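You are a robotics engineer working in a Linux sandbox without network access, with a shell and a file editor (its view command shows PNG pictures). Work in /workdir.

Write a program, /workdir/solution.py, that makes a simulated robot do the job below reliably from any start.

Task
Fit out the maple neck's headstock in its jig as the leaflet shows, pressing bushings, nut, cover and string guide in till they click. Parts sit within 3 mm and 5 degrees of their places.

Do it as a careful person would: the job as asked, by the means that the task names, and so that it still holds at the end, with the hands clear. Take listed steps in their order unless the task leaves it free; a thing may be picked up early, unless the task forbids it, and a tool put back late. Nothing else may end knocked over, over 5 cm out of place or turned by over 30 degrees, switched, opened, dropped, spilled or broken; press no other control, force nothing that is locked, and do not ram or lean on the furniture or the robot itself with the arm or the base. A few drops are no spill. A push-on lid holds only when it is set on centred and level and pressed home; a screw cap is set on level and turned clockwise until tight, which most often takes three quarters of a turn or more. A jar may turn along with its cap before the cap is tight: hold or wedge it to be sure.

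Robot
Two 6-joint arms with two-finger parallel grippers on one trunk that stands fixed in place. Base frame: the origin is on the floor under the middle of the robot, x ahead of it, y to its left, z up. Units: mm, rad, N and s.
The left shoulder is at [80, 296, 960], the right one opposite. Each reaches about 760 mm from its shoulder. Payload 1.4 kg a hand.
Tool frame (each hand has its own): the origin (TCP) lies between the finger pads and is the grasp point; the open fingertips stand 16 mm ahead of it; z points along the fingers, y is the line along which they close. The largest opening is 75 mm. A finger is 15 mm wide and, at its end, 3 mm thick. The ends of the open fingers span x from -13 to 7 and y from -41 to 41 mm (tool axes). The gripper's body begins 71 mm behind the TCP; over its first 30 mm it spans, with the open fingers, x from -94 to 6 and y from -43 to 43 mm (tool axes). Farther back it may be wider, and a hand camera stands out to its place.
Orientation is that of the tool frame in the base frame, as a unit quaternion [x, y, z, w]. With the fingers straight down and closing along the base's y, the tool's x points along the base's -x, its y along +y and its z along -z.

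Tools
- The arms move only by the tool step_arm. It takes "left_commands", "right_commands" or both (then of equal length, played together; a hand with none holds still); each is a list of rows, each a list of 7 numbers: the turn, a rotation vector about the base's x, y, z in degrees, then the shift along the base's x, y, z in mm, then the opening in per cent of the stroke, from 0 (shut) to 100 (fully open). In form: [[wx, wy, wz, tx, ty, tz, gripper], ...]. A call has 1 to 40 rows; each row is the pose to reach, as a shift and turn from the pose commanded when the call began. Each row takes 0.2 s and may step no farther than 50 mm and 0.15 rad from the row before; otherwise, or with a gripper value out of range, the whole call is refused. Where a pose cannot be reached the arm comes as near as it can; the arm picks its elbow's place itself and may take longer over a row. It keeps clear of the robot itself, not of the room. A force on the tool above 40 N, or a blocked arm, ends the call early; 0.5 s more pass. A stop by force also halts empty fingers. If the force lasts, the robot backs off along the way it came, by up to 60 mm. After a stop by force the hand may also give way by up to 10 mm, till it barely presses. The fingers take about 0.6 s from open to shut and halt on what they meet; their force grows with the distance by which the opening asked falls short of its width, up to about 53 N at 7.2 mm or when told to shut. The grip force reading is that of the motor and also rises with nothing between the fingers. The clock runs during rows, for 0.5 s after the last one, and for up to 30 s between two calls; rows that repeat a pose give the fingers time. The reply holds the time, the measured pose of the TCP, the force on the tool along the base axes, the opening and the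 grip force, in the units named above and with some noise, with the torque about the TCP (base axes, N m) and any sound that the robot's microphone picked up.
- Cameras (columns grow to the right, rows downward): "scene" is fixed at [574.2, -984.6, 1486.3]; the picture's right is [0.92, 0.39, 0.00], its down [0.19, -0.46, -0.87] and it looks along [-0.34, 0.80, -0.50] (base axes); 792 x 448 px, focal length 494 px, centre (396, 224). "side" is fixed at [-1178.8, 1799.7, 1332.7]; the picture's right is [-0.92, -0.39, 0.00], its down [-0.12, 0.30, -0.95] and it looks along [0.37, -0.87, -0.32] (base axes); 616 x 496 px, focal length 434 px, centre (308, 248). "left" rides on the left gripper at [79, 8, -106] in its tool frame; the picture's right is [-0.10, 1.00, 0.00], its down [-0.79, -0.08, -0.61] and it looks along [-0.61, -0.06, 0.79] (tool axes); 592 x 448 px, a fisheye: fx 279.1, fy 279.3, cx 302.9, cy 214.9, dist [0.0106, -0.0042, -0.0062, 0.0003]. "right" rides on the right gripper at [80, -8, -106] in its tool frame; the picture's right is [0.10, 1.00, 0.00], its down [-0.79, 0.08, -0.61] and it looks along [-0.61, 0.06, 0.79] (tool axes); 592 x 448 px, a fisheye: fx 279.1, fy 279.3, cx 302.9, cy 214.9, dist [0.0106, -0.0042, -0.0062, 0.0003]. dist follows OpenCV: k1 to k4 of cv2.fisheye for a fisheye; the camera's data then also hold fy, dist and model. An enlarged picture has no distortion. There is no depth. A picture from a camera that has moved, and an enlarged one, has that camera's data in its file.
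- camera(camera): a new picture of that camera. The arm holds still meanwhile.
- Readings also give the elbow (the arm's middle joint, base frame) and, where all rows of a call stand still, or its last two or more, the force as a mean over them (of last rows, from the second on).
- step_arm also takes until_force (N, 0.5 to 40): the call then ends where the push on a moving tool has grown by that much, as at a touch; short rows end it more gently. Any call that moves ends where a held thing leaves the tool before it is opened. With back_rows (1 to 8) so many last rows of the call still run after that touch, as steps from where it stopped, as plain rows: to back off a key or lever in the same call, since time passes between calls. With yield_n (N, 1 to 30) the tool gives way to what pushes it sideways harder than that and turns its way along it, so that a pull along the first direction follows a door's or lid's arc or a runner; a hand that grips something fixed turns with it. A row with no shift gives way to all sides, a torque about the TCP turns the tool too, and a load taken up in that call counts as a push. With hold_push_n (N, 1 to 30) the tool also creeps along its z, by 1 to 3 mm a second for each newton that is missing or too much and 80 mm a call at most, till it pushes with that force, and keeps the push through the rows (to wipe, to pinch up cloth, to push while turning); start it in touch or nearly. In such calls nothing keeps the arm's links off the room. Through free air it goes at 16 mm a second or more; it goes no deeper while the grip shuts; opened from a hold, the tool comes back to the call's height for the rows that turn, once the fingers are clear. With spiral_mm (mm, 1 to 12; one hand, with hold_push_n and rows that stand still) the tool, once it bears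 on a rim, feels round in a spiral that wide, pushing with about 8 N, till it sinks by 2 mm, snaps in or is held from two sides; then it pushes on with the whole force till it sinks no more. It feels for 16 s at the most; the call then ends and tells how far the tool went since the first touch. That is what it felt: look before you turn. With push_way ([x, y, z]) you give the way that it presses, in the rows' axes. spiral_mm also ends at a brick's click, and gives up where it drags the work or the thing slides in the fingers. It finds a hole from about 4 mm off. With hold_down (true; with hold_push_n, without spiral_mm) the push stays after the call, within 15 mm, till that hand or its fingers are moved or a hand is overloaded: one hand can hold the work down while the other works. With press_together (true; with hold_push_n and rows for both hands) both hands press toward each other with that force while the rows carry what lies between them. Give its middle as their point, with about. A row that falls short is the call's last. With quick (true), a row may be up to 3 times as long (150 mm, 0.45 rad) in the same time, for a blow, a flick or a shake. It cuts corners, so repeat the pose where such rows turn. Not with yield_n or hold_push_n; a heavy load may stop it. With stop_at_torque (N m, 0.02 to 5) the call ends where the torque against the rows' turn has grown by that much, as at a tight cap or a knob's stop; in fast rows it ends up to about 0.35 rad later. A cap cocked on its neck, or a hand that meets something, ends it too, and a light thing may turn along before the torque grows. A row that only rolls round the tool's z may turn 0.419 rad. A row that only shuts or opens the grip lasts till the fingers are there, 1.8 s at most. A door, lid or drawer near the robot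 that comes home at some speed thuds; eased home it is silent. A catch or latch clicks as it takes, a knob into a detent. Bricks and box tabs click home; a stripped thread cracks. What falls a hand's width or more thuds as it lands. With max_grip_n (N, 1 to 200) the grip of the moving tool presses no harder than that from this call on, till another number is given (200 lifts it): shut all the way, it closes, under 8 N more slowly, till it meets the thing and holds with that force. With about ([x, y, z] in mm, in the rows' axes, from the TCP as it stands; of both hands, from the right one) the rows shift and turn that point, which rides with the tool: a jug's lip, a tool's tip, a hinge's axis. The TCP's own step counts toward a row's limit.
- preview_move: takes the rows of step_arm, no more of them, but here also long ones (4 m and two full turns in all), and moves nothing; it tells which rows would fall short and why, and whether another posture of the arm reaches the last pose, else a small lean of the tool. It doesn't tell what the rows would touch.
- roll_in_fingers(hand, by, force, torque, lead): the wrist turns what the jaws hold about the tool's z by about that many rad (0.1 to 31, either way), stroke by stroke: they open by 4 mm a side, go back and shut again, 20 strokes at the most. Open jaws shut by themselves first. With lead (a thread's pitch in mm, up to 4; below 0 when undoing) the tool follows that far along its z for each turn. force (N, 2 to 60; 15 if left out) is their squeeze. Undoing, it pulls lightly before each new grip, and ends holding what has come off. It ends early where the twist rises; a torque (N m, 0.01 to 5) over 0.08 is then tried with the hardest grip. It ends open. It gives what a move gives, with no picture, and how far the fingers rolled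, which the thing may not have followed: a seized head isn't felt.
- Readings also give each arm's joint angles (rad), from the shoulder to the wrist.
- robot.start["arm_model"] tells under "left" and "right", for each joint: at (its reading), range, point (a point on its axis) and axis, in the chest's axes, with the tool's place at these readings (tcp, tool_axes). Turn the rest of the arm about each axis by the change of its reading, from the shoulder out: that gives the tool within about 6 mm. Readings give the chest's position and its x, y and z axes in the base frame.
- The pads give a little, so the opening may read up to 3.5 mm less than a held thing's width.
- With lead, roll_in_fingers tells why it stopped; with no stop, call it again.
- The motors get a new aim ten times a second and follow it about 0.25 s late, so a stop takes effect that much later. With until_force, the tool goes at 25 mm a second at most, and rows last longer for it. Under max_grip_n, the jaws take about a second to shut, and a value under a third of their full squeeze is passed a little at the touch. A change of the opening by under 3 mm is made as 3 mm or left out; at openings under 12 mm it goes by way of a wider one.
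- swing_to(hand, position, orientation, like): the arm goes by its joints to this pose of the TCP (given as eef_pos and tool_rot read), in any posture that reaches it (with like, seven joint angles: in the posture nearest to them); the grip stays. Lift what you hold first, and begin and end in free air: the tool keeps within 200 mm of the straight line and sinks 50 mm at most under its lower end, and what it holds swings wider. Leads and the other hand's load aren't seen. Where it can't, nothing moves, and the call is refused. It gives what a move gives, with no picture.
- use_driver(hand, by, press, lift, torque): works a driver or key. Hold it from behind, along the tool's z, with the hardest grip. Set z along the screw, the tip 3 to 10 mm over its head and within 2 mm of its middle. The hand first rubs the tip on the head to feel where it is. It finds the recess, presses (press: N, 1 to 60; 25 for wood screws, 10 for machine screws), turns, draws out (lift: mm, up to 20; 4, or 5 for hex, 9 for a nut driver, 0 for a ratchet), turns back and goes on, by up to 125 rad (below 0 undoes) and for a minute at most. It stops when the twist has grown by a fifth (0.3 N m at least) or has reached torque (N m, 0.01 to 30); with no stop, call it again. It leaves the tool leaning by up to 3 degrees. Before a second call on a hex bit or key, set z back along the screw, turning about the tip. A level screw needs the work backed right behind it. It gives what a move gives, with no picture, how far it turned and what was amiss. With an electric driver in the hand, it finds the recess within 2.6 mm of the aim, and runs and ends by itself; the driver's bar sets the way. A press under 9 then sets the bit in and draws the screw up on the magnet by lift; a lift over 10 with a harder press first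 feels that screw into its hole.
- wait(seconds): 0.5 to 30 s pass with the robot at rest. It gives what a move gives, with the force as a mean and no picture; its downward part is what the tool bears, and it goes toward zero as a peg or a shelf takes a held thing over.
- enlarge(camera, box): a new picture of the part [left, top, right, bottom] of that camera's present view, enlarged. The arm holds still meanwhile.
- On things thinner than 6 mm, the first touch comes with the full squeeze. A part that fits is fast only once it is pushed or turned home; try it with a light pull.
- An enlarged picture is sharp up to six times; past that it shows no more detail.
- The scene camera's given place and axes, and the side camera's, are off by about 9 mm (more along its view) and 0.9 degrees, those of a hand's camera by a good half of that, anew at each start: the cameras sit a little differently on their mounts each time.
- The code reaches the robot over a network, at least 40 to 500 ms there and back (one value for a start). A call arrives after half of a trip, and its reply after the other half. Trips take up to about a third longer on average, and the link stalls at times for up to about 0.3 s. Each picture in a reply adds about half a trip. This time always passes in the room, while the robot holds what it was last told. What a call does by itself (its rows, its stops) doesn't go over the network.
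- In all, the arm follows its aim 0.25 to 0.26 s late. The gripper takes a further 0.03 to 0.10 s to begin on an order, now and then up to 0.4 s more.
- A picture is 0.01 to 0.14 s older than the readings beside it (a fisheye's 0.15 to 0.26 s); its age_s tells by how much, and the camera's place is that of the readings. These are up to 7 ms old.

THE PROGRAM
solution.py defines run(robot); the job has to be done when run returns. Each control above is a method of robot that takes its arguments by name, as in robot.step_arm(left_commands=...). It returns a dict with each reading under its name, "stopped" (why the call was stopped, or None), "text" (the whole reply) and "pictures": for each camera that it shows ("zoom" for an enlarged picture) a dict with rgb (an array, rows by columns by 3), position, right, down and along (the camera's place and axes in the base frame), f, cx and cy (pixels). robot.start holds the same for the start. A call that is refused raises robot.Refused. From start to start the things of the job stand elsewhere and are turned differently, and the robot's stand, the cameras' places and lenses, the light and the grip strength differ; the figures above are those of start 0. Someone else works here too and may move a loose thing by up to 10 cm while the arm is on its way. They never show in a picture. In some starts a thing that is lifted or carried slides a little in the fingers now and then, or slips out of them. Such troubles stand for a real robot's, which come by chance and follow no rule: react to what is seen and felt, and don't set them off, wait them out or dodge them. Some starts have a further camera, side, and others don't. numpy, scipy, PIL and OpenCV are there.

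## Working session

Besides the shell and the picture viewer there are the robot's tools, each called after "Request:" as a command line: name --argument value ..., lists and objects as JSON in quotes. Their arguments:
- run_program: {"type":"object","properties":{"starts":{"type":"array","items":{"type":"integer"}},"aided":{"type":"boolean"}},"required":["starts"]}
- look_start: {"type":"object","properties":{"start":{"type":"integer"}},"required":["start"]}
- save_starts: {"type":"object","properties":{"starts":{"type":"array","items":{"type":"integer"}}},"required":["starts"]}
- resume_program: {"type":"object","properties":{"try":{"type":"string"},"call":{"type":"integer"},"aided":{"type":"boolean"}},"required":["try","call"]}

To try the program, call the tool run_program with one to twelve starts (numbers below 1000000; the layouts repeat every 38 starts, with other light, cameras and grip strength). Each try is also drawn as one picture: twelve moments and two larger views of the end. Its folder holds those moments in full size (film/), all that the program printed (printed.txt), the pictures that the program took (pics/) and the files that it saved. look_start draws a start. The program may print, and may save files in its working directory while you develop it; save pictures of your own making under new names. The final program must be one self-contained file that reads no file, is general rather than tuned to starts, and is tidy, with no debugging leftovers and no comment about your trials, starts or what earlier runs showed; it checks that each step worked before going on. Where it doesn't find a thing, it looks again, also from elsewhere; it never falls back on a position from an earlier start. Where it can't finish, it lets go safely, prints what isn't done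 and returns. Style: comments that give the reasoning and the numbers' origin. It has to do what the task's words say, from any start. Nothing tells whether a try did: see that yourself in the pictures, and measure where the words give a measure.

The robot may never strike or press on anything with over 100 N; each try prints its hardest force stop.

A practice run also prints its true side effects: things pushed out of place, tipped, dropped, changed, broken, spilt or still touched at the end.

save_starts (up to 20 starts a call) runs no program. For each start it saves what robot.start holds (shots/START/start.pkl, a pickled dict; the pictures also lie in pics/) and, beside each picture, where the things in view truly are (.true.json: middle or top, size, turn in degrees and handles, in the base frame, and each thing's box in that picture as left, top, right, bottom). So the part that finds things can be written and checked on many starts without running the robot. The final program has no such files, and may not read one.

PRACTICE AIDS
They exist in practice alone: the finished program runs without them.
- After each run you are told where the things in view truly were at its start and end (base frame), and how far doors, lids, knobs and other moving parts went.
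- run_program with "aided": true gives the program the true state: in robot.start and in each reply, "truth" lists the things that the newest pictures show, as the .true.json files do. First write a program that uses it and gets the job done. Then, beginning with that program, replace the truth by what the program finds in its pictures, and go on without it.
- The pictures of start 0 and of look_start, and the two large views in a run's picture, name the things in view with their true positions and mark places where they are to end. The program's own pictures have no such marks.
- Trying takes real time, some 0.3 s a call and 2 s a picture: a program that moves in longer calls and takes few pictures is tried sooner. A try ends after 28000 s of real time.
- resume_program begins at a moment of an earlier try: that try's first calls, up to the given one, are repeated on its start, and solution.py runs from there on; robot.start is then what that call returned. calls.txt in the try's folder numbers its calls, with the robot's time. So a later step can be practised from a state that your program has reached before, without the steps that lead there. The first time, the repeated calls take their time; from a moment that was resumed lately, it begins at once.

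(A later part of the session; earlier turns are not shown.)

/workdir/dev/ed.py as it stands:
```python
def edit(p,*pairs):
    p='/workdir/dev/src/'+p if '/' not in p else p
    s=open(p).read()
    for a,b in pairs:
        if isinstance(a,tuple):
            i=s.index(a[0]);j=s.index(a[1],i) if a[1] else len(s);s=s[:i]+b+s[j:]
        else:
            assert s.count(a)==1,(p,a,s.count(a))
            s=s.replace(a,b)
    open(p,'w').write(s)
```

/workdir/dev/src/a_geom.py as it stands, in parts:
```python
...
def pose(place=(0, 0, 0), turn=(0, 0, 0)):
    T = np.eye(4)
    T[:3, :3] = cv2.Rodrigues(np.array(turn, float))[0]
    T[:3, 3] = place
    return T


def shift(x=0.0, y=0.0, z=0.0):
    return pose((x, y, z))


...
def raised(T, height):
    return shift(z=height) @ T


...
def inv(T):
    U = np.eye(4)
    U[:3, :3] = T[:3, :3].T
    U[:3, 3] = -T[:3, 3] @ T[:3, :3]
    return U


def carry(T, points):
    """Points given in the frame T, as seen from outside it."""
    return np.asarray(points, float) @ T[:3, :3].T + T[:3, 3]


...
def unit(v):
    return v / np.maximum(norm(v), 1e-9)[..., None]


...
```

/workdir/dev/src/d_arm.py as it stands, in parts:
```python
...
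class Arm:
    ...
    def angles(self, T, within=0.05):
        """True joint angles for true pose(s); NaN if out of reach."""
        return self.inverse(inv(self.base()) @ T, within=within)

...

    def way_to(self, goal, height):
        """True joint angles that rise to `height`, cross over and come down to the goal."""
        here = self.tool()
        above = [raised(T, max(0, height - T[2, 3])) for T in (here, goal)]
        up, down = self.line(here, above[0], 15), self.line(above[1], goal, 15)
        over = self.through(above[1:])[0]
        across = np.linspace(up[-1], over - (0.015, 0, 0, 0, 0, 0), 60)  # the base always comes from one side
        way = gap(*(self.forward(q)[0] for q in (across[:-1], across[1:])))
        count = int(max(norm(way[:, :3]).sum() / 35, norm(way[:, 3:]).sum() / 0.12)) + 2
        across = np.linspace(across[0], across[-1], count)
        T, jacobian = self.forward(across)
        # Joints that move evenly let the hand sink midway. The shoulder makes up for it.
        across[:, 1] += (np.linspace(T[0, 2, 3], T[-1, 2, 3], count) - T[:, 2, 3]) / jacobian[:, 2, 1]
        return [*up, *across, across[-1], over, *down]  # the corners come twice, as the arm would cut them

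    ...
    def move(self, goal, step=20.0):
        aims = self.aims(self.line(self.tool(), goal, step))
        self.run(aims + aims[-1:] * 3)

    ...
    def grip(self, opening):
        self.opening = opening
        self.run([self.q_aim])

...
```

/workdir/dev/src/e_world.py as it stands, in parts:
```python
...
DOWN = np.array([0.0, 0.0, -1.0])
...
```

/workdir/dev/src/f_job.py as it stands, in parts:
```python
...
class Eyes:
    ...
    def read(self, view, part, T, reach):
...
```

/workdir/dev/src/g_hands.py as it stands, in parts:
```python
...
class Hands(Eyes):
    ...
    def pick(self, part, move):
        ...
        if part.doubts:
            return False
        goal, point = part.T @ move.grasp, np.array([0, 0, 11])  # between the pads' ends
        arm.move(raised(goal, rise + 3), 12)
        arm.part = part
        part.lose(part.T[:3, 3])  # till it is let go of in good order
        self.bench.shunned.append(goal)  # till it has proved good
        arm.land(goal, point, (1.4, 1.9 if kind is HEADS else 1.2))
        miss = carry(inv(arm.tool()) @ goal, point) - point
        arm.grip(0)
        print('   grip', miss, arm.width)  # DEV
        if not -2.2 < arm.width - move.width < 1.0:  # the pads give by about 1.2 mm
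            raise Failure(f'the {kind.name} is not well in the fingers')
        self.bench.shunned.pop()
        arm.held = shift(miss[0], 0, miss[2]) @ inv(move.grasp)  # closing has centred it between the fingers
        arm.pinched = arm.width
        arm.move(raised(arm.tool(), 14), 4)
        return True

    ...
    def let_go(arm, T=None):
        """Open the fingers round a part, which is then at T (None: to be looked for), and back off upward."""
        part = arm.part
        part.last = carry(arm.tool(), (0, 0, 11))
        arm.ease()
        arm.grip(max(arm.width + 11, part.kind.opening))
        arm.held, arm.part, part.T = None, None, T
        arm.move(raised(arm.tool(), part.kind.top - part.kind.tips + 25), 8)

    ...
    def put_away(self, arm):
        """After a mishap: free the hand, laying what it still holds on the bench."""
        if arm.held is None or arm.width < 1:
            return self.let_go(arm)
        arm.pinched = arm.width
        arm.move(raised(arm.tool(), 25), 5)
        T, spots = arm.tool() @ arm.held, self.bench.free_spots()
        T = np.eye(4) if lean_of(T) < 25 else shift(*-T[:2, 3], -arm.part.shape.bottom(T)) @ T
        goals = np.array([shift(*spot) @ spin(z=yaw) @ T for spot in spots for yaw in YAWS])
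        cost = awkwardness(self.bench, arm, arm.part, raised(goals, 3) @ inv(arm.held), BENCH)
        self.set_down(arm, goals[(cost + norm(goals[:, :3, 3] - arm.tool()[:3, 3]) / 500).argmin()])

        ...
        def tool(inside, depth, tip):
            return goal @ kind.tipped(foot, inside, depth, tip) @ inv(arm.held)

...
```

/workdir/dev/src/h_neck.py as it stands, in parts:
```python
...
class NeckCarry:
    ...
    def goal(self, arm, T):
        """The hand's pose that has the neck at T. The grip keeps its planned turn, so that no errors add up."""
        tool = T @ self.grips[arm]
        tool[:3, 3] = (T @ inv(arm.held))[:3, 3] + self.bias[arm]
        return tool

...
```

```bash
cd /workdir; grep -l "cannot reach" runs/05[5-9]*/dev.txt runs/06*/dev.txt; grep -h -B3 -A4 "cannot reach" runs/05[7-9]*/dev.txt runs/06*/dev.txt | cut -c1-170; cat dev/src/f_job.py
```

```text
runs/061_start69/dev.txt
   slide  [ 0.42  0.25 -3.68] [-5.84 -5.66 -0.22]
   right  [-0.05  0.63 -4.51] [-0.27  0.05 -0.17]
   sink   [ 0.01  0.33 -4.61] [-0.07  0.25 -0.02]
MISHAP the right arm cannot reach [ 595. -398.  839.]
   see machine head [ 595.26 -398.6   756.86    0.08   -0.12   -0.3 ] 0.91 187
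move machine head [ 595.26 -398.6   756.86    0.08   -0.12   -0.3 ] cost 0.49 right [ 595.31 -398.36  756.84   -0.02   -0.07   -0.67] True tilt 20 lean 0
   see machine head [ 594.91 -398.14  756.87    0.01   -0.04   -0.14] 0.88 161
   land 3 [1.41 0.01 2.02] [-2.22  0.56 -2.59]

# --------------------------------------------------------------------------- finding things

class Eyes:
    """Calibrates the arms and keeps the picture of the bench up to date."""

    # Views (tilt, yaw, distance) that differ enough to tell an arm's errors apart.
    ROUND = ((25, -40, 90), (0, 50, 80), (30, 0, 70), (15, 80, 80), (10, -80, 80))

    def __init__(self, robot):
        self.calibration, self.bench = Calibration(), Bench()
        self.arms = self.right, self.left = [Arm(robot, side, self.calibration) for side in ('right', 'left')]
        self.right.partner, self.left.partner = self.left, self.right
        self.busy = []  # the arms that are out over the bench

    @staticmethod
    def rest_pose(arm):
        return hand_at((300, np.sign(arm.pivots[0, 1]) * 400, 950))

    def park(self, keep=None):
        for arm in self.busy:
            if arm is not keep:
                arm.travel(self.rest_pose(arm), CRUISE + 18)
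        self.busy = [keep] if keep else []

    def go(self, arm, goal, hang=18.0):
        """Take the hand to a pose, over everything on the bench; `hang` mm hang below its TCP."""
        self.park(arm)
        arm.travel(goal, CRUISE + hang)

    def find(self, arm, shape, guess, point, reach, swing):
        """Make a landmark of the shape, whose `point` is within about `reach` mm of where `guess` puts it."""
        for aside in ((0, 0), (0, 90), (-60, -90), (80, 0), (60, 180), (60, -180)):
            T = shift(*aside) @ guess
            self.go(arm, vantage(arm, carry(T, point), 200, 10))
            view = self.bench.mask(hide_fingers(arm.look(), 8))
            T, _ = search(shape, view, turned(T, carry(T, point), np.arange(-swing, swing + 1, 1.5)), reach, 2.0)
            place = carry(T, point)
            try:
                self.go(arm, vantage(arm, place, 150))
            except Failure:
                continue
            view = self.bench.mask(hide_fingers(arm.look(around(place, 120)), 8))
            fit = locate(shape, view, T, place, 40, 6, range(-24, 25, 8))
            print('find', s6(fit.T), fit.support, fit.count)  # DEV
            if fit.support > 0.68 and fit.count > 100:
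                landmark = Landmark(self.calibration, shape, fit.T)
                landmark.sighted(view, fit)
                return landmark
        raise Failure('a thing that the job needs is not to be found')

    def sight(self, arm, landmark, point, tilt, yaw, back, shape=None, doubt=15):
        """Improve the calibration by one more view of a landmark, which may seem `doubt` mm off."""
        place = carry(landmark.T, point)
        self.go(arm, vantage(arm, place, back, tilt, yaw))
        view = self.bench.mask(hide_fingers(arm.look(around(place, 65 + doubt)), 8))
        fit = locate(shape or landmark.shape, view, landmark.T, place, doubt, 3 if doubt < 30 else 6,
                     (0,) if doubt < 30 else range(-24, 25, 8))
        good = fit.support > 0.68 and fit.count > 60
        off = carry(fit.T, point) - place  # DEV
        chi = landmark.sighted(view, fit) if good else -1
        print('sight', arm.side, point, tilt, yaw, off, '%.2f %d chi %.1f' % (fit.support, fit.count, chi))  # DEV
        return good and chi < 10

    def study_neck(self, arm, places):
        """Sight the neck from all round, at these places along it. False if it has gone from its place."""
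        missed = 0
        for view, y in zip(itertools.cycle(self.ROUND), places):
            seen = self.sight(arm, self.bench.neck, (0, y, HEADSTOCK if y < NUT_END else FRETBOARD), *view)
            missed = 0 if seen else missed + 1
            if missed == 2:
                return False
        return True

    def find_neck(self, guess, swing):
        for _ in range(3):
            self.bench.neck = self.find(self.right, NECK, guess, (0, 20, HEADSTOCK), 220, swing)
            if self.study_neck(self.right, (20, 20, 80, 100, 20, 260)):
                return
            guess, swing = self.bench.neck.T, 30
        raise Failure('the neck is not made out')

    def calibrate(self):
        bench, right, left = self.bench, self.right, self.left
        for arm in self.arms:
            arm.swing(arm.angles(self.rest_pose(arm)))
        # The headstock lies in front of the right arm, the jig some 200 mm behind it.
        self.find_neck(shift(350, -250, BENCH), 12)
        bench.jig = self.find(right, JIG, shift(*carry(bench.neck.T, (200, 0, 0))), (0, 0, PLATE), 180, 6)
        for view in ((35, -35, 80), (30, 40, 80), (30, 0, 50), (10, 0, 70)):
            self.sight(right, bench.jig, (0, 0, PLATE), *view)
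        self.sight_fingers(right, (-130, 0, 0))
        for _ in range(3):
            if (any(self.sight(left, bench.neck, (0, y, FRETBOARD), 5, 0, 150, doubt=45) for y in (500, 460))
                    and self.study_neck(left, (500, 480, 430, 400, 480, 260))):
                break
            self.find_neck(bench.neck.T, 30)
        else:
            raise Failure("the left camera does not make out the neck")
        self.sight_fingers(left, (-160, 400, 0))
        for view in ((15, 0, 90), (30, -30, 80)):
            self.sight(left, bench.jig, (0, 538, 42), *view, shape=CRADLE)
        bench.rack = Landmark(self.calibration, RACK, bench.jig.T @ RACK_BY_JIG)
        if not any([self.sight(left, bench.rack, (0, y, RACK_TOP), 5, 0, 110, doubt=6) for y in (210, -55)]):
            bench.rack = self.find(left, RACK, bench.rack.T, (0, 80, RACK_TOP), 120, 6)

    def sight_fingers(self, arm, place):
        """Sight the fingertips against the bench, near a place given in the jig's frame."""
        for step in range(5):
            self.go(arm, hand_at(raised(self.bench.jig.T @ shift(*place), 130)[:3, 3] + (-25 * step, 30 * step, 0), 5))
            fit = arm.sight_fingers()
            print('fingers', s6(fit.T), fit.support)  # DEV
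            if fit.support > 0.6:
                return
        raise Failure(f'the {arm.side} camera does not make out its fingers')

    def examine(self, arm, part, T, reach):
        """Look for the part within `reach` mm of pose T. If it is there, it gets its new pose."""
        kind, place = part.kind, carry(T, part.kind.middle)
        return self.read(self.bench.mask(arm.look(around(place, kind.radius + reach)), part), part, T, reach)

    def read(self, view, part, T, reach):
        kind = part.kind
        floor = min(self.bench.ground(carry(T, kind.middle)), part.shape.bottom(T) + kind.entry + 1)
        leans = ASLANT if kind is NUTS and lean_of(T) < 10 else []
        poses = turned(T, T[:3, 3], kind.yaws(T, 10)) + [T @ lean for lean in leans]
        fit = recognise(kind, view, poses, reach, floor + 0.7)
        print('   see', part.kind.name, s6(fit.T), '%.2f %d' % (fit.support, fit.count))  # DEV
        if fit.support > 0.6 and fit.count > 40:
            part.T = fit.T @ spin(z=-yaw_of(inv(T) @ fit.T) * kind.round)  # a round part's roll doesn't show
            part.aslant = bool(leans) and lean_of(fit.T) > 30
            if part.aslant:  # fingers that close 1 mm behind the slot's middle set it upright, so it counts as standing
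                behind = carry(fit.T, (0, 0, 0)) + 1.8 * unit(fit.T[:3, 2] * (1, 1, 0))
                part.T = shift(*behind[:2], T[2, 3]) @ spin(z=yaw_of(fit.T))
            return True
        return False

    def visit(self, arm, part, T, reach):
        """Like `examine`, from a good vantage."""
        self.go(arm, vantage(arm, carry(T, part.kind.middle), 70))
        return self.examine(arm, part, T, reach)

    def nearer_arm(self, place):
        return min(self.arms, key=lambda arm: norm(place - arm.pivots[0]))

    def glance(self, arm, kind, points=None):
        """A view in which to search for a kind. Between two frets, the fretboard looks like the cover."""
        view = self.bench.mask(arm.look(points))
        if kind is COVERS:
            view.cover(NECK, self.bench.neck.T)
        return view

    def lost(self, kind):
        return [part for part in self.bench.all_of(kind) if part.T is None]

    def inspect(self, arm, part, place):
        """Look at a doubtful find from several sides. A part shows at one pose in two views; a pattern doesn't."""
        kind, fits, pairs = part.kind, {}, []
        for yaw in (-45, 45, 0, -90):
            self.go(arm, vantage(arm, place, 80, 5, yaw))
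            view = self.glance(arm, kind, around(place, kind.radius + 14))
            fits[view] = guesses(self.bench, kind, view, place, 14, kind.rests)[:3]
            for one, other in (both for both in itertools.permutations(fits, 2) if view in both):
                for fit in fits[one]:
                    again = recognise(kind, other, [fit.T], 3, kind.shape.bottom(fit.T) + 0.7)
                    if norm(carry(again.T, kind.middle) - carry(fit.T, kind.middle)) < 2.5:
                        pairs.append((fit, again))
            for fit, again in sorted(pairs, key=lambda pair: -pair[0].merit - pair[1].merit)[:1]:
                print('   inspect', kind.name, s6(fit.T), s6(again.T), 'lean %.0f' % lean_of(fit.T), '%.2f %.2f' % (fit.support, again.support))  # DEV
                if min(fit.support, again.support) > 0.55 and fit.support + again.support > 1.3:
                    part.T = fit.T
                    return
            # From some sides, polished metal hides by mirroring the bench. So one good view earns more looks.
            if len(fits) > 1 and all(fit.support < 0.65 for some in fits.values() for fit in some):
                return

    def scan(self, arm, centre, kind, duds, tiles):
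        """From high up, zoom in on the `tiles` and on each spot near `centre` that has the kind's colour.

        `duds` are the places that have been tried in vain.
        """
        bench, hints = self.bench, []
        self.go(arm, vantage(arm, centre, 220))
        places = spots(self.glance(arm, kind), centre + (0, 0, 12), 240, kind.tone, kind.size)[:10]
        print('scan', arm.side, centre, len(places))  # DEV
        for count, place in enumerate([*tiles, *places]):
            known = any(norm(part.T[:2, 3] - place[:2]) < 22 for part in bench.parts if part.T is not None)
            if len(self.lost(kind)) <= sum(hint.support > 0.85 for hint in hints):
                break
            if count >= len(tiles) and (known or sum(norm(dud - place) < 15 for dud in duds) > 1):
                continue
            view = self.glance(arm, kind, around(place, kind.radius + 20))
            fits = guesses(bench, kind, view, place, 20, kind.rests[:1])
            if fits and fits[0].support > 0.75 and fits[0].T[2, 3] < BENCH + 2 and kind in (HEADS, BUSHINGS):
                self.lost(kind)[0].T = fits[0].T  # standing on the bare bench, these can't be mistaken
                print('   see', kind.name, s6(fits[0].T), '%.2f %d' % (fits[0].support, fits[0].count))  # DEV
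                continue
            fits += guesses(bench, kind, view, place, 20, kind.rests[1:])
            hints += sorted((fit for fit in fits if fit.support > 0.5), key=lambda fit: -fit.merit)[:1]
            print('   hint', place, [(carry(f.T, kind.middle).round().tolist(), round(lean_of(f.T)), round(float(f.support), 2)) for f in sorted(fits, key=lambda f: -f.merit)[:2]])  # DEV
            duds.append(place)
        tried = []
        for hint in sorted(hints, key=lambda hint: -hint.support):
            place = carry(hint.T, kind.middle)
            if self.lost(kind) and len(tried) < 4 and all(norm(place - other) > 10 for other in tried):
                tried.append(place)
                with contextlib.suppress(Failure):  # it may be out of reach
                    self.inspect(arm, self.lost(kind)[0], place)

    def hunt(self, kind, near, closely=False):
        """Search the bench for the lost parts of a kind, beginning near a place and in the strip before the jig.

        Gold hardly stands out on maple, so the first 55 mm round that place can be searched closely, tile by tile.
        """
        strips = [carry(self.bench.jig.T, [(x, y, 0) for y in (-60, 140, 340, 540)]) for x in (-100, -210, 10)]
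        tiles = np.vstack([near, ring(*near, 35, 6)])[:7 * closely]
        tiles[:, 2] = self.bench.ground(tiles) + 6
        duds = []
        for centre in [near, *(centre for strip in strips for centre in strip[np.argsort(norm(strip - near))])]:
            if self.lost(kind):
                self.scan(self.nearer_arm(centre), np.r_[centre[:2], BENCH], kind, duds, tiles)
                tiles = []

    def seek(self, kind):
        """Look for the parts of a kind that have just got lost."""
        parts = [part for part in self.lost(kind) if part.last is not None]
        for part in parts:
            for T in part.homes[::-1]:
                if part.T is None and norm((part.last - T[:3, 3])[:2]) < 60:
                    self.visit(self.nearer_arm(part.last), part, T, 8)
        for part in parts:
            if part.T is None:
                self.hunt(kind, part.last, closely=True)
            part.last = None

    def survey(self):
        """Find all the parts: those of the rack at their places there, the machine heads on the bench."""
        bench, left = self.bench, self.left
        places = [(NUTS, -78, RACK_TOP), (GUIDES, -42, 4), (COVERS, 0, 8)] + [(BUSHINGS, y, RACK_TOP) for _, y in PINS]
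        for first in range(0, len(places), 3):
            self.go(left, vantage(left, carry(bench.rack.T, (0, places[first + 1][1], RACK_TOP)), 90))
            for kind, y, z in places[first:first + 3]:
                self.examine(left, self.lost(kind)[0], bench.rack.T @ shift(0, y, z), 18)
        self.hunt(HEADS, carry(bench.jig.T, (-100, 40, 0)))
        for kind, y, _ in places[:4]:
            self.hunt(kind, carry(bench.rack.T, (0, y, 0)))
        for part in bench.parts:
            part.homes = [] if part.T is None else [part.T]
```

```bash
cd /workdir; cat dev/src/e_world.py
```

```text
# --------------------------------------------------------------------------- things and their grips

TILTS, YAWS = np.arange(-50, 51, 5), np.arange(0, 360, 15)  # the grips that are considered, in degrees
ANY_WAY, EITHER_WAY, ONE_WAY = range(24), (0, 12), (0,)  # as indices into YAWS
DOWN = np.array([0.0, 0.0, -1.0])


def around(point, radius):
    """The corners of an octahedron, to tell a camera which space to take in."""
    return np.asarray(point) + radius * np.vstack([np.eye(3), -np.eye(3)])


def turned(T, point, angles):
    """T turned about the vertical through `point`, by each of the angles (degrees)."""
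    return [shift(*point) @ spin(z=angle) @ shift(*-np.asarray(point)) @ T for angle in angles]


def pinch(height, tips, tilt, yaw, lean=0.0):
    """The tool's pose that pinches the z axis at `height`, with the fingers' lowest edge at `tips`."""
    sine, cosine = np.sin(np.radians(tilt)), np.cos(np.radians(tilt))
    end, back, front = FINGER[0][:3]
    x = (back + front) / 2 + 4 * sine  # a tilted pad holds a flat thing near its lower corner
    z = end - (height - tips - max((front - x) * sine, (back - x) * sine)) / cosine
    return hand_at((0, 0, height), tilt, yaw, lean) @ shift(-x, 0, -z)


@functools.lru_cache(16)
def hand_points(opening):
    """Points on the hand in the tool's frame: fingers, palm, wrist motor and camera."""
    sections = np.array(FINGER)
    points = [*itertools.product((-94, -45, 8), (-48, 0, 48), [-60]), *itertools.product([-130], (-45, 45), [-180]),
              *around((86, 0, -115), 20)]
    for z in (14.3, 7, -2, -12.4, -24, -35, -46.7, -72):
        x0, x1, y0, y1 = (np.interp(-z, -sections[:, 0], column) for column in sections.T[1:])
        x0 = min(x0, 1.1 * (z + 72) - 94)  # the back edge counts as running straight to the palm's corner
        points += [(x, side * (opening / 2 + y), z)
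                   for x in np.linspace(x0, x1, 4) for y in (y0 - 4, y1) for side in (-1, 1)]
    return np.array(points)


@dataclasses.dataclass(eq=False)
class Kind:
    """A kind of loose part. Heights are in the part's own frame."""

    name: str
    shape: Shape
    tone: tuple  # its colour and
    size: int  # its breadth, for spotting it from afar
    width: float  # It is pinched where it is this wide,
    height: float  # at this height,
    tips: float  # with the fingers reaching down to here,
    grips: tuple  # and closing at one of these yaws.
    entry: float  # how far it goes into its hole
    over: float  # how far above its seat it first meets something: the hole's rim or the post's tip
    feet: list  # It enters with one of these points of its lower edge first,
    inside: float  # aimed this far inside the hole,
    tip: float  # tipped by so many degrees,
    sunk: float  # and has entered once it is this far down.
    falls: list  # the turns (degrees about x and y) after which it can also lie on level ground
    holds: list  # where it can be pinched then: height, width, and along which axis (None: any across z)
    press: float = None  # the opening of the fingers whose tips can press it home; None if it sits loose
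    round: bool = False

    def __post_init__(self):
        self.opening, self.top = self.width + 10, self.shape.points[:, 2].max()
        self.middle = np.array([0, 0, self.height / 2])
        self.radius = norm(self.shape.points - self.middle).max()
        self.scene = max(48, 40 + self.radius)  # a picture of this radius also shows enough of what it sits in
        self.rests = [spin(*turn) @ shift(*-self.middle) for turn in [(0, 0)] + self.falls]
        self.rests = [raised(T, -self.shape.bottom(T)) for T in self.rests]
        self.grasps = np.array([[pinch(self.height, self.tips, tilt, yaw) for yaw in YAWS] for tilt in TILTS])
        self.barred = np.where(np.isin(range(len(YAWS)), self.grips), 0, np.inf)
        self.turns = ANY_WAY if self.round else ONE_WAY

    def yaws(self, T, span=180):
        """The turns about the vertical that are worth trying when looking for it near pose T."""
        return [0] if self.round and abs(T[2, 2]) > 0.99 else sorted(range(-span, span + 1, 10), key=abs)

    def ways(self, foot):
        """The level directions in which `foot` lies from the middle, and in which it slides to the hole's wall."""
        low = unit(np.array(foot) if self.round else np.sign(foot))
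        return low, -low if self.over > self.entry else low  # a bore's wall lies outside its post

    def tipped(self, foot, inside, depth, tip):
        """The part's pose over its seat with `foot` so far inside the rim and below it, tipped by `tip` degrees."""
        low, way = self.ways(foot)
        place = foot - inside * way + (depth - self.over) * DOWN
        return shift(*place) @ spin(*tip * np.cross(low, DOWN)) @ shift(*-np.array(foot))


HEADS = Kind('machine head', HEAD, GOLD, 31, width=5.8, height=30, tips=22.5, grips=ANY_WAY, entry=5, over=5,
             feet=oblong(0, 0, 0, 21.6, 17.6), inside=3.5, tip=8, sunk=3.0, holds=[(30, 5.8, None)],
             falls=[(90, 0), (-90, 0), (102, 0), (-102, 0), (0, -90), (0, -106), (0, 140)])
BUSHINGS = Kind('bushing', BUSHING, GOLD, 31, width=14.2, height=8.5, tips=4.8, grips=ANY_WAY, entry=6.1, over=19.1,
                feet=ring(0, 0, 0, 3.2, 6), inside=1.8, tip=12, sunk=4.0, press=8.5, round=True,
                falls=[(0, 69), (0, 90), (0, 180)], holds=[(8.5, 14.2, None), (1.5, 9.5, None)])
NUTS = Kind('nut', NUT, WHITE, 21, width=6, height=8.5, tips=6, grips=EITHER_WAY, entry=4.8, over=4.8,
            feet=[(0, 3, 0)], inside=2, tip=5, sunk=2.0, press=0,
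            falls=[(90, 0), (180, 0)], holds=[(7, 43, 0), (4, 43, 0), (5.4, 10.8, 2), (2.5, 6, 1)])
# The nut can also lie in the mouth of a slot, borne by both its edges: these poses, from the one in which it stands.
ASLANT = [shift(0, 2.8 * side, 2.2) @ spin(x=47 * side) for side in (-1, 1)]
COVERS = Kind('truss rod cover', COVER, BLACK, 45, width=30, height=9.2, tips=6.8, grips=EITHER_WAY, entry=7.2,
              over=7.2, feet=oblong(0, 0, 0, 8, 16), inside=3, tip=12, sunk=3.2, press=0,
              falls=[(0, 38), (41, 0), (0, 90), (0, 180)], holds=[(9.2, 30, 1), (9.2, 24, 0), (1.5, 16, 1)])
GUIDES = Kind('string guide', GUIDE, STEEL, 21, width=12, height=15.5, tips=11, grips=ANY_WAY, entry=7.3, over=7.3,
              feet=ring(0, 0, 0, 2, 6), inside=1.6, tip=15, sunk=3.7, press=0, round=True,
              falls=[(0, 74), (0, 90), (0, 180)], holds=[(15.5, 12, None), (3, 4, None)])


class Thing:
    """A shape at pose T. A part also has a kind, and has no pose while it is lost or in a hand."""

    def __init__(self, shape, T=None, kind=None):
        self.shape, self.T, self.kind = shape, T, kind
        self.seat = None  # once it is fitted: its pose in the frame of the jig or the neck
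        self.last = None  # the place where it got lost
        self.homes = []  # its pose at the outset, and those in the seats that it was bound for
        self.aslant = False  # whether it leans in a slot; T is then the pose that closing fingers will give it
        self.doubts = 0  # how often in a row it has seemed to lie otherwise than was thought

    def lose(self, place):
        self.T, self.seat, self.last, self.aslant = None, None, np.array(place), False


class Landmark(Thing):
    """A thing that lies level on the bench and whose pose is part of the calibration."""

    def __init__(self, calibration, shape, T):
        self.calibration, self.shape, self.name = calibration, shape, len(calibration.value)
        self.anchor = shift(T[0, 3], T[1, 3], BENCH) @ spin(z=yaw_of(T))
        calibration.add(self.name, np.zeros(6), (100, 100, 0.4, 0.0005, 0.001, 0.3))

    @property
    def T(self):
        return self.anchor @ nudge(self.calibration.value[self.name])

    def sighted(self, view, fit):
        """Feed a fit to the calibration. Gives how far off it stays, in standard deviations."""
        seen = inv(view.T) @ fit.T
        # What the arm's model leaves out: about 0.3 mm and 1.5 mrad at the fingertips.
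        tips = inv(fit.T) @ view.tool
        spread = np.array([six_of(tips @ nudge(row) @ inv(tips)) for row in np.diag([0.3] * 3 + [0.0015] * 3)])
        covariance = np.linalg.inv(fit.info + np.diag([1e-4] * 3 + [1] * 3)) + spread.T @ spread
        return self.calibration.observe([view.arm.side, self.name],
                                        functools.partial(self.miss, view.arm, view.state, seen), covariance)

    def miss(self, arm, state, seen):
        return six_of(inv(arm.camera(state) @ seen) @ self.T)


class Bench:
    """What is known to be where."""

    def __init__(self):
        self.neck = self.jig = self.rack = None
        # After a mishap, chance has a say in the choice of grips, and tool poses that have failed are shunned.
        self.whim, self.dice, self.shunned = 0.0, np.random.default_rng(0), []
        self.parts = [Thing(kind.shape, kind=kind) for kind in [HEADS] * 6 + [BUSHINGS] * 6 + [NUTS, COVERS, GUIDES]]

    def all_of(self, kind):
        return [part for part in self.parts if part.kind is kind]

    def loose(self, kind):
        return [part for part in self.all_of(kind) if part.seat is None and part.T is not None]

    def things(self, skip=None):
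        return [thing for thing in [self.neck, self.jig, self.rack, *self.parts]
                if thing is not None and thing is not skip and thing.T is not None]

    @staticmethod
    def beside(points, T, body):
        """How far the points lie outside the footprint of a body at pose T (below 0: inside)."""
        ways = ring(0, 0, 0, 1, 16) @ spin(z=yaw_of(T))[:3, :3].T
        return (points @ ways.T - (carry(T, body) @ ways.T).max(0)).max(-1)

    def surfaces(self):
        """The broad surfaces of rack, jig and neck: height, pose and body. Pins and leaflet bear nothing."""
        return [(carry(thing.T, body)[:, 2].max(), thing.T, body) for thing in self.things() if thing not in self.parts
                for body in thing.shape.bulk if 10 < np.ptp(body[:, 0]) < 100]

    def ground(self, places):
        """The height of the topmost surface at the place(s)."""
        return np.max([np.where(self.beside(places, T, body) < 0, height, BENCH)
                       for height, T, body in self.surfaces()], 0)

    def is_ground(self, level, place, within):
        return np.any(np.abs(self.ground(np.vstack([place, ring(*place, within, 8)])) - level) < 1)

    def clearance(self, points, skip=None):
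        """How clear the points are of everything: 1 stands for 6 mm beside a thing or 3 mm above it."""
        clear = (points[..., 2] - BENCH) / 3
        middle = points.reshape(-1, 3).mean(0)
        for thing in self.things(skip):
            for body in thing.shape.bulk:
                if self.beside(middle, thing.T, body) < 300:
                    above = (points[..., 2] - carry(thing.T, body)[:, 2].max()) / 3
                    low = above < 1
                    beside = self.beside(points[low], thing.T, body) / 6
                    clear[low] = np.minimum(clear[low], np.maximum(above[low], beside))
        return clear

    def mask(self, view, skip=None):
        """Rule out what the hand and the known parts (but one) hide in a view."""
        hide_fingers(view)
        for part in self.parts:
            if part is not skip and part.T is not None and norm(part.T[:3, 3] - view.T[:3, 3]) < 700:
                view.cover(part.shape, part.T, 1.0, self.ground(part.T[:3, 3]))
        return view

    def free_spots(self):
        """Places on the bare bench, between its front edge and the jig, where a part can be set down."""
        spots = carry(self.jig.T, list(itertools.product(range(-215, -80, 25), range(-130, 400, 25), [0])))
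        room = np.min([self.beside(spots, thing.T, body) for thing in self.things() for body in thing.shape.bulk], 0)
        return spots[room > min(50, room.max() - 5)]


def locate(shape, view, T, point, reach, swing, heights=(0,)):
    """Find a flat landmark near pose T: within `reach` mm at `point`, and `swing` degrees."""
    found = []
    for height in heights:
        poses = turned(raised(T, height), point, np.linspace(-swing, swing, 2 * int(swing / 1.5) + 1))
        found.append(search(shape, view, poses, reach, 1.5 if reach > 30 else 1.0))
    spread, slack = (10, 10, 10, 0.06, 0.06, 0.06), 3.5 if len(heights) > 1 else 2.0
    fits = [Fit(shape, [view], guess, spread, slack, frame=shift(*point))
            for guess, _ in sorted(found, key=lambda guess: -guess[1])[:2]]
    return max(fits, key=lambda fit: fit.support)


def recognise(kind, view, poses, reach, floor):
    """The fit of a part that lies within `reach` mm of one of the poses, as high up as they do."""
    shape = kind.shape
    guess, _ = search(shape, view, poses, reach, 0.6, floor)
    yaw = 0.1 if len(kind.yaws(guess)) > 1 else 0.001
    T = Fit(shape, [view], guess, (3, 3, 1, 0.1, 0.1, yaw), 2.0, floor, frame=shift(*guess[:3, 3])).T
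    # One picture tells the direction of a part well and its distance badly, so it is slid along
    # the line of sight till it rests on its ground. A standing part's lean under 5 degrees is noise.
    turn, middle = gap(guess, T)[3:], carry(T, kind.middle)
    leaning = norm(turn[:2]) > 0.09 or abs(guess[2, 2]) < 0.99
    if not leaning:
        T = pose(turn=turn * (0, 0, 1)) @ guess
        T = shift(*middle - carry(T, kind.middle)) @ T
    ray = middle - view.T[:3, 3]
    T = shift(*ray * (shape.bottom(guess) - shape.bottom(T)) / ray[2]) @ T
    lean = 0.05 if leaning else 0.003
    return Fit(shape, [view], T, (2, 2, 0.1, lean, lean, yaw), 1.0, floor, frame=shift(*T[:3, 3]))


def guesses(bench, kind, view, place, reach, rests):
    """Fits of a part near the line of sight through `place`: in each of these rests, on each ground there."""
    eye, fits = view.T[:3, 3], []
    for level in {BENCH} | {round(height) for height, _, _ in bench.surfaces()}:
        spot = eye + (place - eye) * (level + 6 - eye[2]) / (place[2] - eye[2])
        for rest in rests if bench.is_ground(level, spot, 0.7 * reach) else []:
            poses = turned(shift(*spot[:2], level) @ rest, spot, kind.yaws(rest))
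            fit = recognise(kind, view, poses, reach, level + 0.7)
            if fit.count > 40 and bench.is_ground(level, carry(fit.T, kind.middle), 4):
                fits.append(fit)
    return sorted(fits, key=lambda fit: -fit.merit)


def overlook(arm, tool, place, least):
    """The tool's pose, raised by `least` mm or till the camera looks down on the place at 45 degrees.

    Seen at a flatter angle, a small error in a thing's height makes a large one in its place.
    """
    camera = tool @ arm.camera_mount()
    way = place - camera[:3, 3]
    slant = max(np.pi / 4, np.arccos(-camera[2, 2]) - 0.5)  # it must stay within 0.5 rad of the picture's middle
    return raised(tool, max(least, norm(way[:2]) / np.tan(slant) + way[2]))


def vantage(arm, point, back, tilt=5, yaw=0):
    """A pose in reach, as near as can be to the one asked, that shows the point clear of the fingers."""
    grid = np.array(list(itertools.product(range(-20, 55, 5), range(-90, 91, 10), (-40, 0, 50, 100))))
    aside = shift(0.325 * (106 + back) - 79, 0, -back)  # the point lies 18 degrees off the fingers' direction
    inward = unit((arm.pivots[0] - point) * (1, 1, 0))
    poses = np.array([hand_at(point + short * inward, *angles) @ aside for *angles, short in grid])
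    cost = np.where(arm.room(poses) > 0.15, np.abs(grid - (tilt, yaw, 0)) @ (1, 0.3, 1), np.inf)
    if np.isinf(cost.min()):
        raise Failure(f'the {arm.side} arm cannot look at {np.round(point)}')
    return poses[cost.argmin()]


# --------------------------------------------------------------------------- choosing grips

CRUISE = BENCH + 72  # the tallest things in the way are the posts in the jig, 56 mm high
# The fingers open so many mm wider than what they take: widely if there is room, as a landing hand swings by 6 mm.
ROOMY, TIGHT = 19, 10
Move = collections.namedtuple('Move', 'cost arm grasp width spare goal last')  # last: the goal is the seat


def awkwardness(bench, arm, part, tools, height, opening=None):
    """How near each tool pose is to the arm's stops and to things other than the part; inf if it won't do."""
    room = np.minimum(arm.room(tools), arm.room(raised(tools, max(0, CRUISE - height) + 10)))
    clear = np.zeros(room.shape)
    if room.max() > 0.04:
        reached, points = tools[room > 0.04], hand_points(opening or part.kind.opening)
        points = points @ np.swapaxes(reached[:, :3, :3], 1, 2) + reached[:, None, :3, 3]
        clear[room > 0.04] = bench.clearance(points, part).min(1)
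    cost = 3 * np.maximum(0, 1 - room / 0.25) ** 2 + 3 * np.maximum(0, 1 - clear) ** 2
    for way in (gap(failed, tools) for failed in bench.shunned):
        cost += 1.5 * ((norm(way[..., :3]) < 15) & (norm(way[..., 3:]) < 0.35))
    return np.where(clear > 0.15, cost + bench.whim * bench.dice.random(room.shape), np.inf)


def grip_costs(bench, arm, part, T, spare=ROOMY):
    """For each of the kind's grips, how bad it is with the part at T and the fingers open by `spare` mm."""
    tools = T @ part.kind.grasps
    tilt = np.degrees(np.arcsin(-tools[..., 2, 0]))  # a level camera judges distance badly
    lean = np.degrees(np.arcsin(tools[..., 2, 1]))
    facing = np.cross(tools[..., :3, 1], (0, 0, 1))[..., :2] @ unit(T[:2, 3] - arm.pivots[0, :2])  # 1: straight out
    cost = awkwardness(bench, arm, part, tools, T[2, 3], part.kind.width + spare)
    cost += ((tilt - 5) / 40) ** 2 + (np.maximum(0, tilt - 30) / 15) ** 2 + (lean / 25) ** 2 + 0.15 * (1 - facing)
    return np.where(tools[..., 2, 2] < -0.5, cost, np.inf)


def entry_costs(bench, arm, part, seat, grasps):
    """For each of the kind's feet and each grasp, how awkward the tipped entry is."""
    kind = part.kind
    poses = [seat @ kind.tipped(foot, kind.inside, 0, kind.tip) for foot in kind.feet]
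    return np.array([awkwardness(bench, arm, part, T @ grasps, seat[2, 3]) for T in poses])


def seat_costs(bench, arm, part, seat):
    """For each of the kind's grips, how bad it is for bringing the part into its seat."""
    kind = part.kind
    upright = grip_costs(bench, arm, part, raised(seat, 3 + max(0, kind.entry - kind.tips)), TIGHT)
    return upright + 0.5 * entry_costs(bench, arm, part, seat, kind.grasps).min(0) + kind.barred


def match(take, put, turns):
    """The cheapest grip that serves at both ends of a move: its cost, the part's turn, its index."""
    total = take + np.array([np.roll(put, -turn, 1) for turn in turns])
    turn, *index = np.unravel_index(total.argmin(), total.shape)
    return total.min(), turns[turn], tuple(index)


def handover_spots(bench, arms, part):
    """Free spots on the bench, the handiest for all these arms first. An arm is most at ease 380 mm out."""
    spots = bench.free_spots()
    reach = np.max([np.abs(norm(spots[:, :2] - arm.pivots[0, :2]) - 380) for arm in arms], 0)
    return spots[np.argsort(reach + 0.1 * norm(spots - part.T[:3, 3]))]


def standing_moves(bench, arms, part, spare, seat, end):
    """The moves that take a standing part toward its seat.

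    Only the first arm reaches the seats, at the costs `end`. A part that it can't bring there in one go is first
    set down on the bench, by either arm, where and how it suits.
    """
    kind, first = part.kind, arms[0]
    take = {arm: grip_costs(bench, arm, part, part.T, spare) + kind.barred for arm in arms}
    cost, turn, index = match(take[first], end, kind.turns)
    yield Move(cost, first, kind.grasps[index], kind.width, spare, seat @ spin(z=YAWS[turn]), True)
    detour = 1.2 if kind is not COVERS else 2.5  # the cost of handling it twice; the cover tips over easily
    if cost > detour + end.min() and kind is not GUIDES:  # the guide doesn't stand on its pin
        for arm in (arm for arm in arms if take[arm].min() < np.inf):
            for spot in handover_spots(bench, (first, arm), part)[:6:3]:
                there = {a: grip_costs(bench, a, part, shift(*spot)) for a in {first, arm}}
                for turn in ANY_WAY:
                    onward = match(np.roll(there[first], -turn, 1) + kind.barred, end, kind.turns)[0]
                    cost, _, index = match(take[arm], there[arm], [turn])
                    goal = shift(*spot) @ spin(z=YAWS[turn])
                    yield Move(cost + onward + detour, arm, kind.grasps[index], kind.width, spare, goal, False)


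def fallen_grasps(part, height, width, axis):
    """The grasps that pinch a fallen part along a level line, at one of its kind's holds."""
    T, shape = part.T, part.shape
    point = carry(T, (0, 0, height))
    line = unit(np.cross(T[:3, 2], DOWN) + (0, 0.02, 0)) if axis is None else T[:3, axis]
    yaw, dip = np.degrees(np.arctan2(line[1], line[0])), min(4, point[2] - shape.bottom(T) - 1.2)
    grasps = [inv(T) @ shift(*point) @ pinch(0, -dip, tilt, yaw + side) for tilt in TILTS for side in (-90, 90)]
    return np.array([grasp for grasp in grasps
                     if abs(line[2]) < 0.25 and not shape.holds_any(carry(grasp, hand_points(width + TIGHT)))])


def righting_moves(bench, arms, part, spare, seat):
    """The moves for a fallen part: it is taken with the hand tilted one way, and put down tilted the other.

    That turns it by some 80 degrees at most. Let go of within 12 degrees of upright, it stands.
    Otherwise it falls again, but onto a better side or in a handier place.
    """
    kind = part.kind
    for arm, (height, width, axis) in itertools.product(arms, kind.holds):
        grasps = fallen_grasps(part, height, width, axis)
        take = awkwardness(bench, arm, part, part.T @ grasps, part.T[2, 3], width + spare) if len(grasps) else [np.inf]
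        if np.isinf(np.min(take)):
            continue
        grasps, take = grasps[take < np.inf], take[take < np.inf] + 0.5 * (width != kind.width)
        spot = handover_spots(bench, (arms[0], arm), part)[0]
        out = unit(spot[:2] - arms[0].pivots[0, :2])
        bearing = np.degrees(np.arctan2(*(spot - arm.pivots[0])[1::-1]))
        hands = np.array([hand_at(spot, tilt, bearing + yaw) for tilt in TILTS for yaw in (0, -60, 60)])
        goals = hands[:, None] @ np.linalg.inv(grasps)
        goals[..., 2, 3] += spot[2] - part.shape.bottom(goals)
        lean, top = np.degrees(np.arccos(np.clip(goals[..., 2, 2], -1, 1))), goals[..., :2, 2] @ out
        if kind is GUIDES:  # it doesn't stand. With its top pointing outward, it can be taken straight to its hole.
            rest = 10 + np.abs(lean - 80) / 10 - 2 * top
        else:
            rest = np.where(lean < 12, lean / 10, 8 + lean / 20)
        cost = take + rest + awkwardness(bench, arm, part, goals @ grasps, spot[2], width + TIGHT)
        index = np.unravel_index(cost.argmin(), cost.shape)
        yield Move(cost[index], arm, grasps[index[1]], width, spare, goals[index], False)
        if kind is GUIDES and arm is arms[0] and width == kind.width:
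            goals = np.array([seat @ spin(z=yaw) for yaw in YAWS])
            cost = take + awkwardness(bench, arm, part, raised(goals, 3)[:, None] @ grasps, seat[2, 3])
            cost += 0.5 * np.array([entry_costs(bench, arm, part, goal, grasps).min(0) for goal in goals])
            index = np.unravel_index(cost.argmin(), cost.shape)
            yield Move(cost[index], arm, grasps[index[1]], width, spare, goals[index[0]], True)


def next_move(bench, arms, part, seat, end):
    """The best next move toward its seat for a loose part; one of infinite cost if there is none."""
    best = Move(np.inf, *[None] * 6)
    for spare, risk in (ROOMY, 0), (TIGHT, 1.5):
        if best.cost > 2 + risk:
            moves = (standing_moves(bench, arms, part, spare, seat, end) if lean_of(part.T) < 25
                     else righting_moves(bench, arms, part, spare, seat))
            best = min([best, *(move._replace(cost=move.cost + risk) for move in moves)], key=lambda move: move.cost)
    return best
```

```bash
cd /workdir; grep -n -B14 "cannot reach" runs/061_start69/dev.txt | cut -c1-190; cat dev/q.py | head -30
```

```text
69-   line [-0.3  -0.44  0.27  0.04  0.04  0.  ] 0.98 413
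70-   seated machine head [-0.23 -0.43  0.11  0.01 -0.12  0.18] 0.77 186
71-move machine head [ 460.98 -217.64  739.99    0.08    0.1   -25.24] cost 0.35 right [ 595.31 -398.36  756.84   -0.02   -0.07   -0.67] True tilt 20 lean 0
72-   see machine head [ 461.5  -217.37  739.99   -0.      0.03  -24.95] 0.77 228
73-   land 1 [-0.88 -0.48  0.26] [0. 0. 0.]
74-   grip [ 0.47 -0.8  -0.45] 4.5
75-   held [-0.18  0.23 -0.23 -0.63 -4.02 -1.54] 0.96 101
76-   base [-0.31 -0.25  0.01 -0.04 -0.03 -0.01] 0.98 152
77-   land 1 [-0.26 -0.04  0.34] [0. 0. 0.]
78-   land   [ 2.74 -2.43  1.66] [-5.65 -5.72  0.08]
79-   touch  [ 1.57 -1.53 -2.35] [-5.53 -5.5  -0.02]
80-   slide  [ 0.42  0.25 -3.68] [-5.84 -5.66 -0.22]
81-   right  [-0.05  0.63 -4.51] [-0.27  0.05 -0.17]
82-   sink   [ 0.01  0.33 -4.61] [-0.07  0.25 -0.02]
83:MISHAP the right arm cannot reach [ 595. -398.  839.]
exec(open('/workdir/dev/lib.py').read())
def calls(r,lo,hi):
    for n in range(lo,hi+1):
        name,kw,rep=r.log['calls'][n-1]
        side='left' if any('left' in str(k)+str(v if isinstance(v,str) else '') for k,v in kw.items()) else 'right'
        if name in('camera','enlarge'): print(n,name,side);continue
        rows=kw.get(side+'_commands',[])
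        print(n,name,side,len(rows),'g%.0f'%rows[-1][6] if rows else '',np.array(rep.get(side+'_eef_pos',0)),'w',rep.get(side+'_width'),'q',np.array(rep.get(side+'_joint angles',0)),rep.get('heard') or '',(rep.get('stopped') or '')[:60])
def truth(r,n,name):
    t=r.log['calls'][n-1][2].get('truth') or []
    return [x for x in t if name in x['name']]
def pic(d,n):
    """A View of call n of a run of the final build, at the camera pose that the robot gave."""
    ns=[int(l.split()[0]) for l in open(d+'/calls.txt') if l.split()[-1] in('enlarge','camera')]
    fs=[f for f in sorted(glob.glob(d+'/pics/*.png'),key=lambda f:int(os.path.basename(f).split('_')[0])) if not os.path.basename(f).startswith('000_')]
    f=dict(zip(ns,fs))[n];c=json.load(open(f[:-4]+'.json'));c['rgb']=np.array(Image.open(f).convert('RGB'))
    return View(c,camT(c))
```

```bash
cd /workdir; cat dev/src/a_geom.py; python3 - <<'E'
exec(open('/workdir/dev/ed.py').read())
edit('g_hands.py',
("""        miss = carry(inv(arm.tool()) @ goal, point) - point
        arm.grip(0)
""","""        landed = arm.tool()
        arm.grip(0)
        # The hand goes on settling while the fingers close; the part follows only the last quarter of that way.
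        miss = carry((inv(landed) + 3 * inv(arm.tool())) / 4 @ goal, point) - point
"""),
("arm.move(raised(arm.tool(), part.kind.top - part.kind.tips + 25), 8)","arm.move(arm.risen(part.kind.top - part.kind.tips + 25), 8)"),
("arm.move(raised(arm.tool(), 25), 5)","arm.move(arm.risen(25), 5)"))
edit('d_arm.py',
("""    def way_to(self, goal, height):
""","""    def risen(self, rise):
        \"\"\"The tool's pose so many mm higher up. Near full stretch it is tipped outward, which draws the wrist in.\"\"\"
        T = raised(self.tool(), rise)
        axis = np.cross(DOWN, unit((T[:3, 3] - self.pivots[0]) * (1, 1, 0)))
        poses = np.array([pose(T[:3, 3], angle * axis) @ shift(*-T[:3, 3]) @ T for angle in np.arange(0, 0.2, 0.03)])
        return poses[np.argmax(self.angles(poses)[:, 2] > 0.45)]

    def way_to(self, goal, height):
"""),
("""        above = [raised(T, max(0, height - T[2, 3])) for T in (here, goal)]
""","""        above = [self.risen(max(0, height - here[2, 3])), raised(goal, max(0, height - goal[2, 3]))]
"""))
edit('e_world.py',("DOWN = np.array([0.0, 0.0, -1.0])\n",""))
E
```

```text
"""Fit out a guitar neck's headstock in its jig.

The leaflet's order: six machine heads into the jig's pockets, the neck over their posts, and then
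six bushings, the nut, the truss rod cover and the string guide, each pressed in till it clicks.

The fits leave well under 1 mm of play, and the arms read some mm and degrees off. So:
- Things are found by fitting models of their edges to enlarged pictures from the hand cameras.
- The same fits calibrate the arms, and every command makes up for the joints' friction.
- Before a part goes in, one picture shows it in the fingers together with its hole. It enters
  tipped, so that the hole's wall lines it up, and it is pressed home with the fingertips.
- Each step is checked. A part that was moved, has slipped or has fallen is looked for and taken anew.

Units are mm, N and rad; named tilts, yaws and rolls are in degrees. Poses are 4 x 4 matrices in the
base frame, unless another frame is named.
"""
import collections
import contextlib
import dataclasses
import functools
import itertools

import cv2
import numpy as np
from scipy.spatial import ConvexHull
from scipy.spatial.transform import Rotation


class Failure(Exception):
    """A step did not work."""


class Hopeless(Failure):
    """Trying the same again won't help."""


class Stopped(Failure):
    """The robot has ended a move early."""


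# --------------------------------------------------------------------------- poses

def pose(place=(0, 0, 0), turn=(0, 0, 0)):
    T = np.eye(4)
    T[:3, :3] = cv2.Rodrigues(np.array(turn, float))[0]
    T[:3, 3] = place
    return T


def shift(x=0.0, y=0.0, z=0.0):
    return pose((x, y, z))


def spin(x=0.0, y=0.0, z=0.0):
    """A turn about the origin, from a rotation vector in degrees."""
    return pose(turn=np.radians([x, y, z]))


def raised(T, height):
    return shift(z=height) @ T


def nudge(six):
    """The pose made of a shift and a rotation vector; the inverse of `six_of`."""
    return pose(six[:3], six[3:6])


def six_of(T):
    return np.r_[T[:3, 3], Rotation.from_matrix(T[:3, :3]).as_rotvec()]


def inv(T):
    U = np.eye(4)
    U[:3, :3] = T[:3, :3].T
    U[:3, 3] = -T[:3, 3] @ T[:3, :3]
    return U


def carry(T, points):
    """Points given in the frame T, as seen from outside it."""
    return np.asarray(points, float) @ T[:3, :3].T + T[:3, 3]


def gap(A, B):
    """The shift and the turn, both in base axes, that lead from pose(s) A to pose(s) B."""
    way = B[..., :3, 3] - A[..., :3, 3]
    turn = Rotation.from_matrix((B[..., :3, :3] @ np.swapaxes(A[..., :3, :3], -1, -2)).reshape(-1, 3, 3))
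    return np.concatenate([way, turn.as_rotvec().reshape(way.shape)], -1)


def between(A, B, step=20.0, count=None):
    """Evenly spaced poses on the straight way from A (left out) to B."""
    way = gap(A, B)
    count = count or int(max(norm(way[:3]) / step, norm(way[3:]) / 0.1)) + 1
    poses = []
    for part in np.arange(1, count + 1) / count:
        T = pose(turn=part * way[3:]) @ A
        T[:3, 3] = A[:3, 3] + part * way[:3]
        poses.append(T)
    return poses


def norm(v):
    return np.linalg.norm(v, axis=-1)


def unit(v):
    return v / np.maximum(norm(v), 1e-9)[..., None]


def yaw_of(T):
    return np.degrees(np.arctan2(T[1, 0], T[0, 0]))


def lean_of(T):
    """The angle between the pose's z axis and the vertical, in degrees."""
    return np.degrees(np.arccos(np.clip(T[2, 2], -1, 1)))


def wrap(angle):
    return (angle + np.pi) % (2 * np.pi) - np.pi
```

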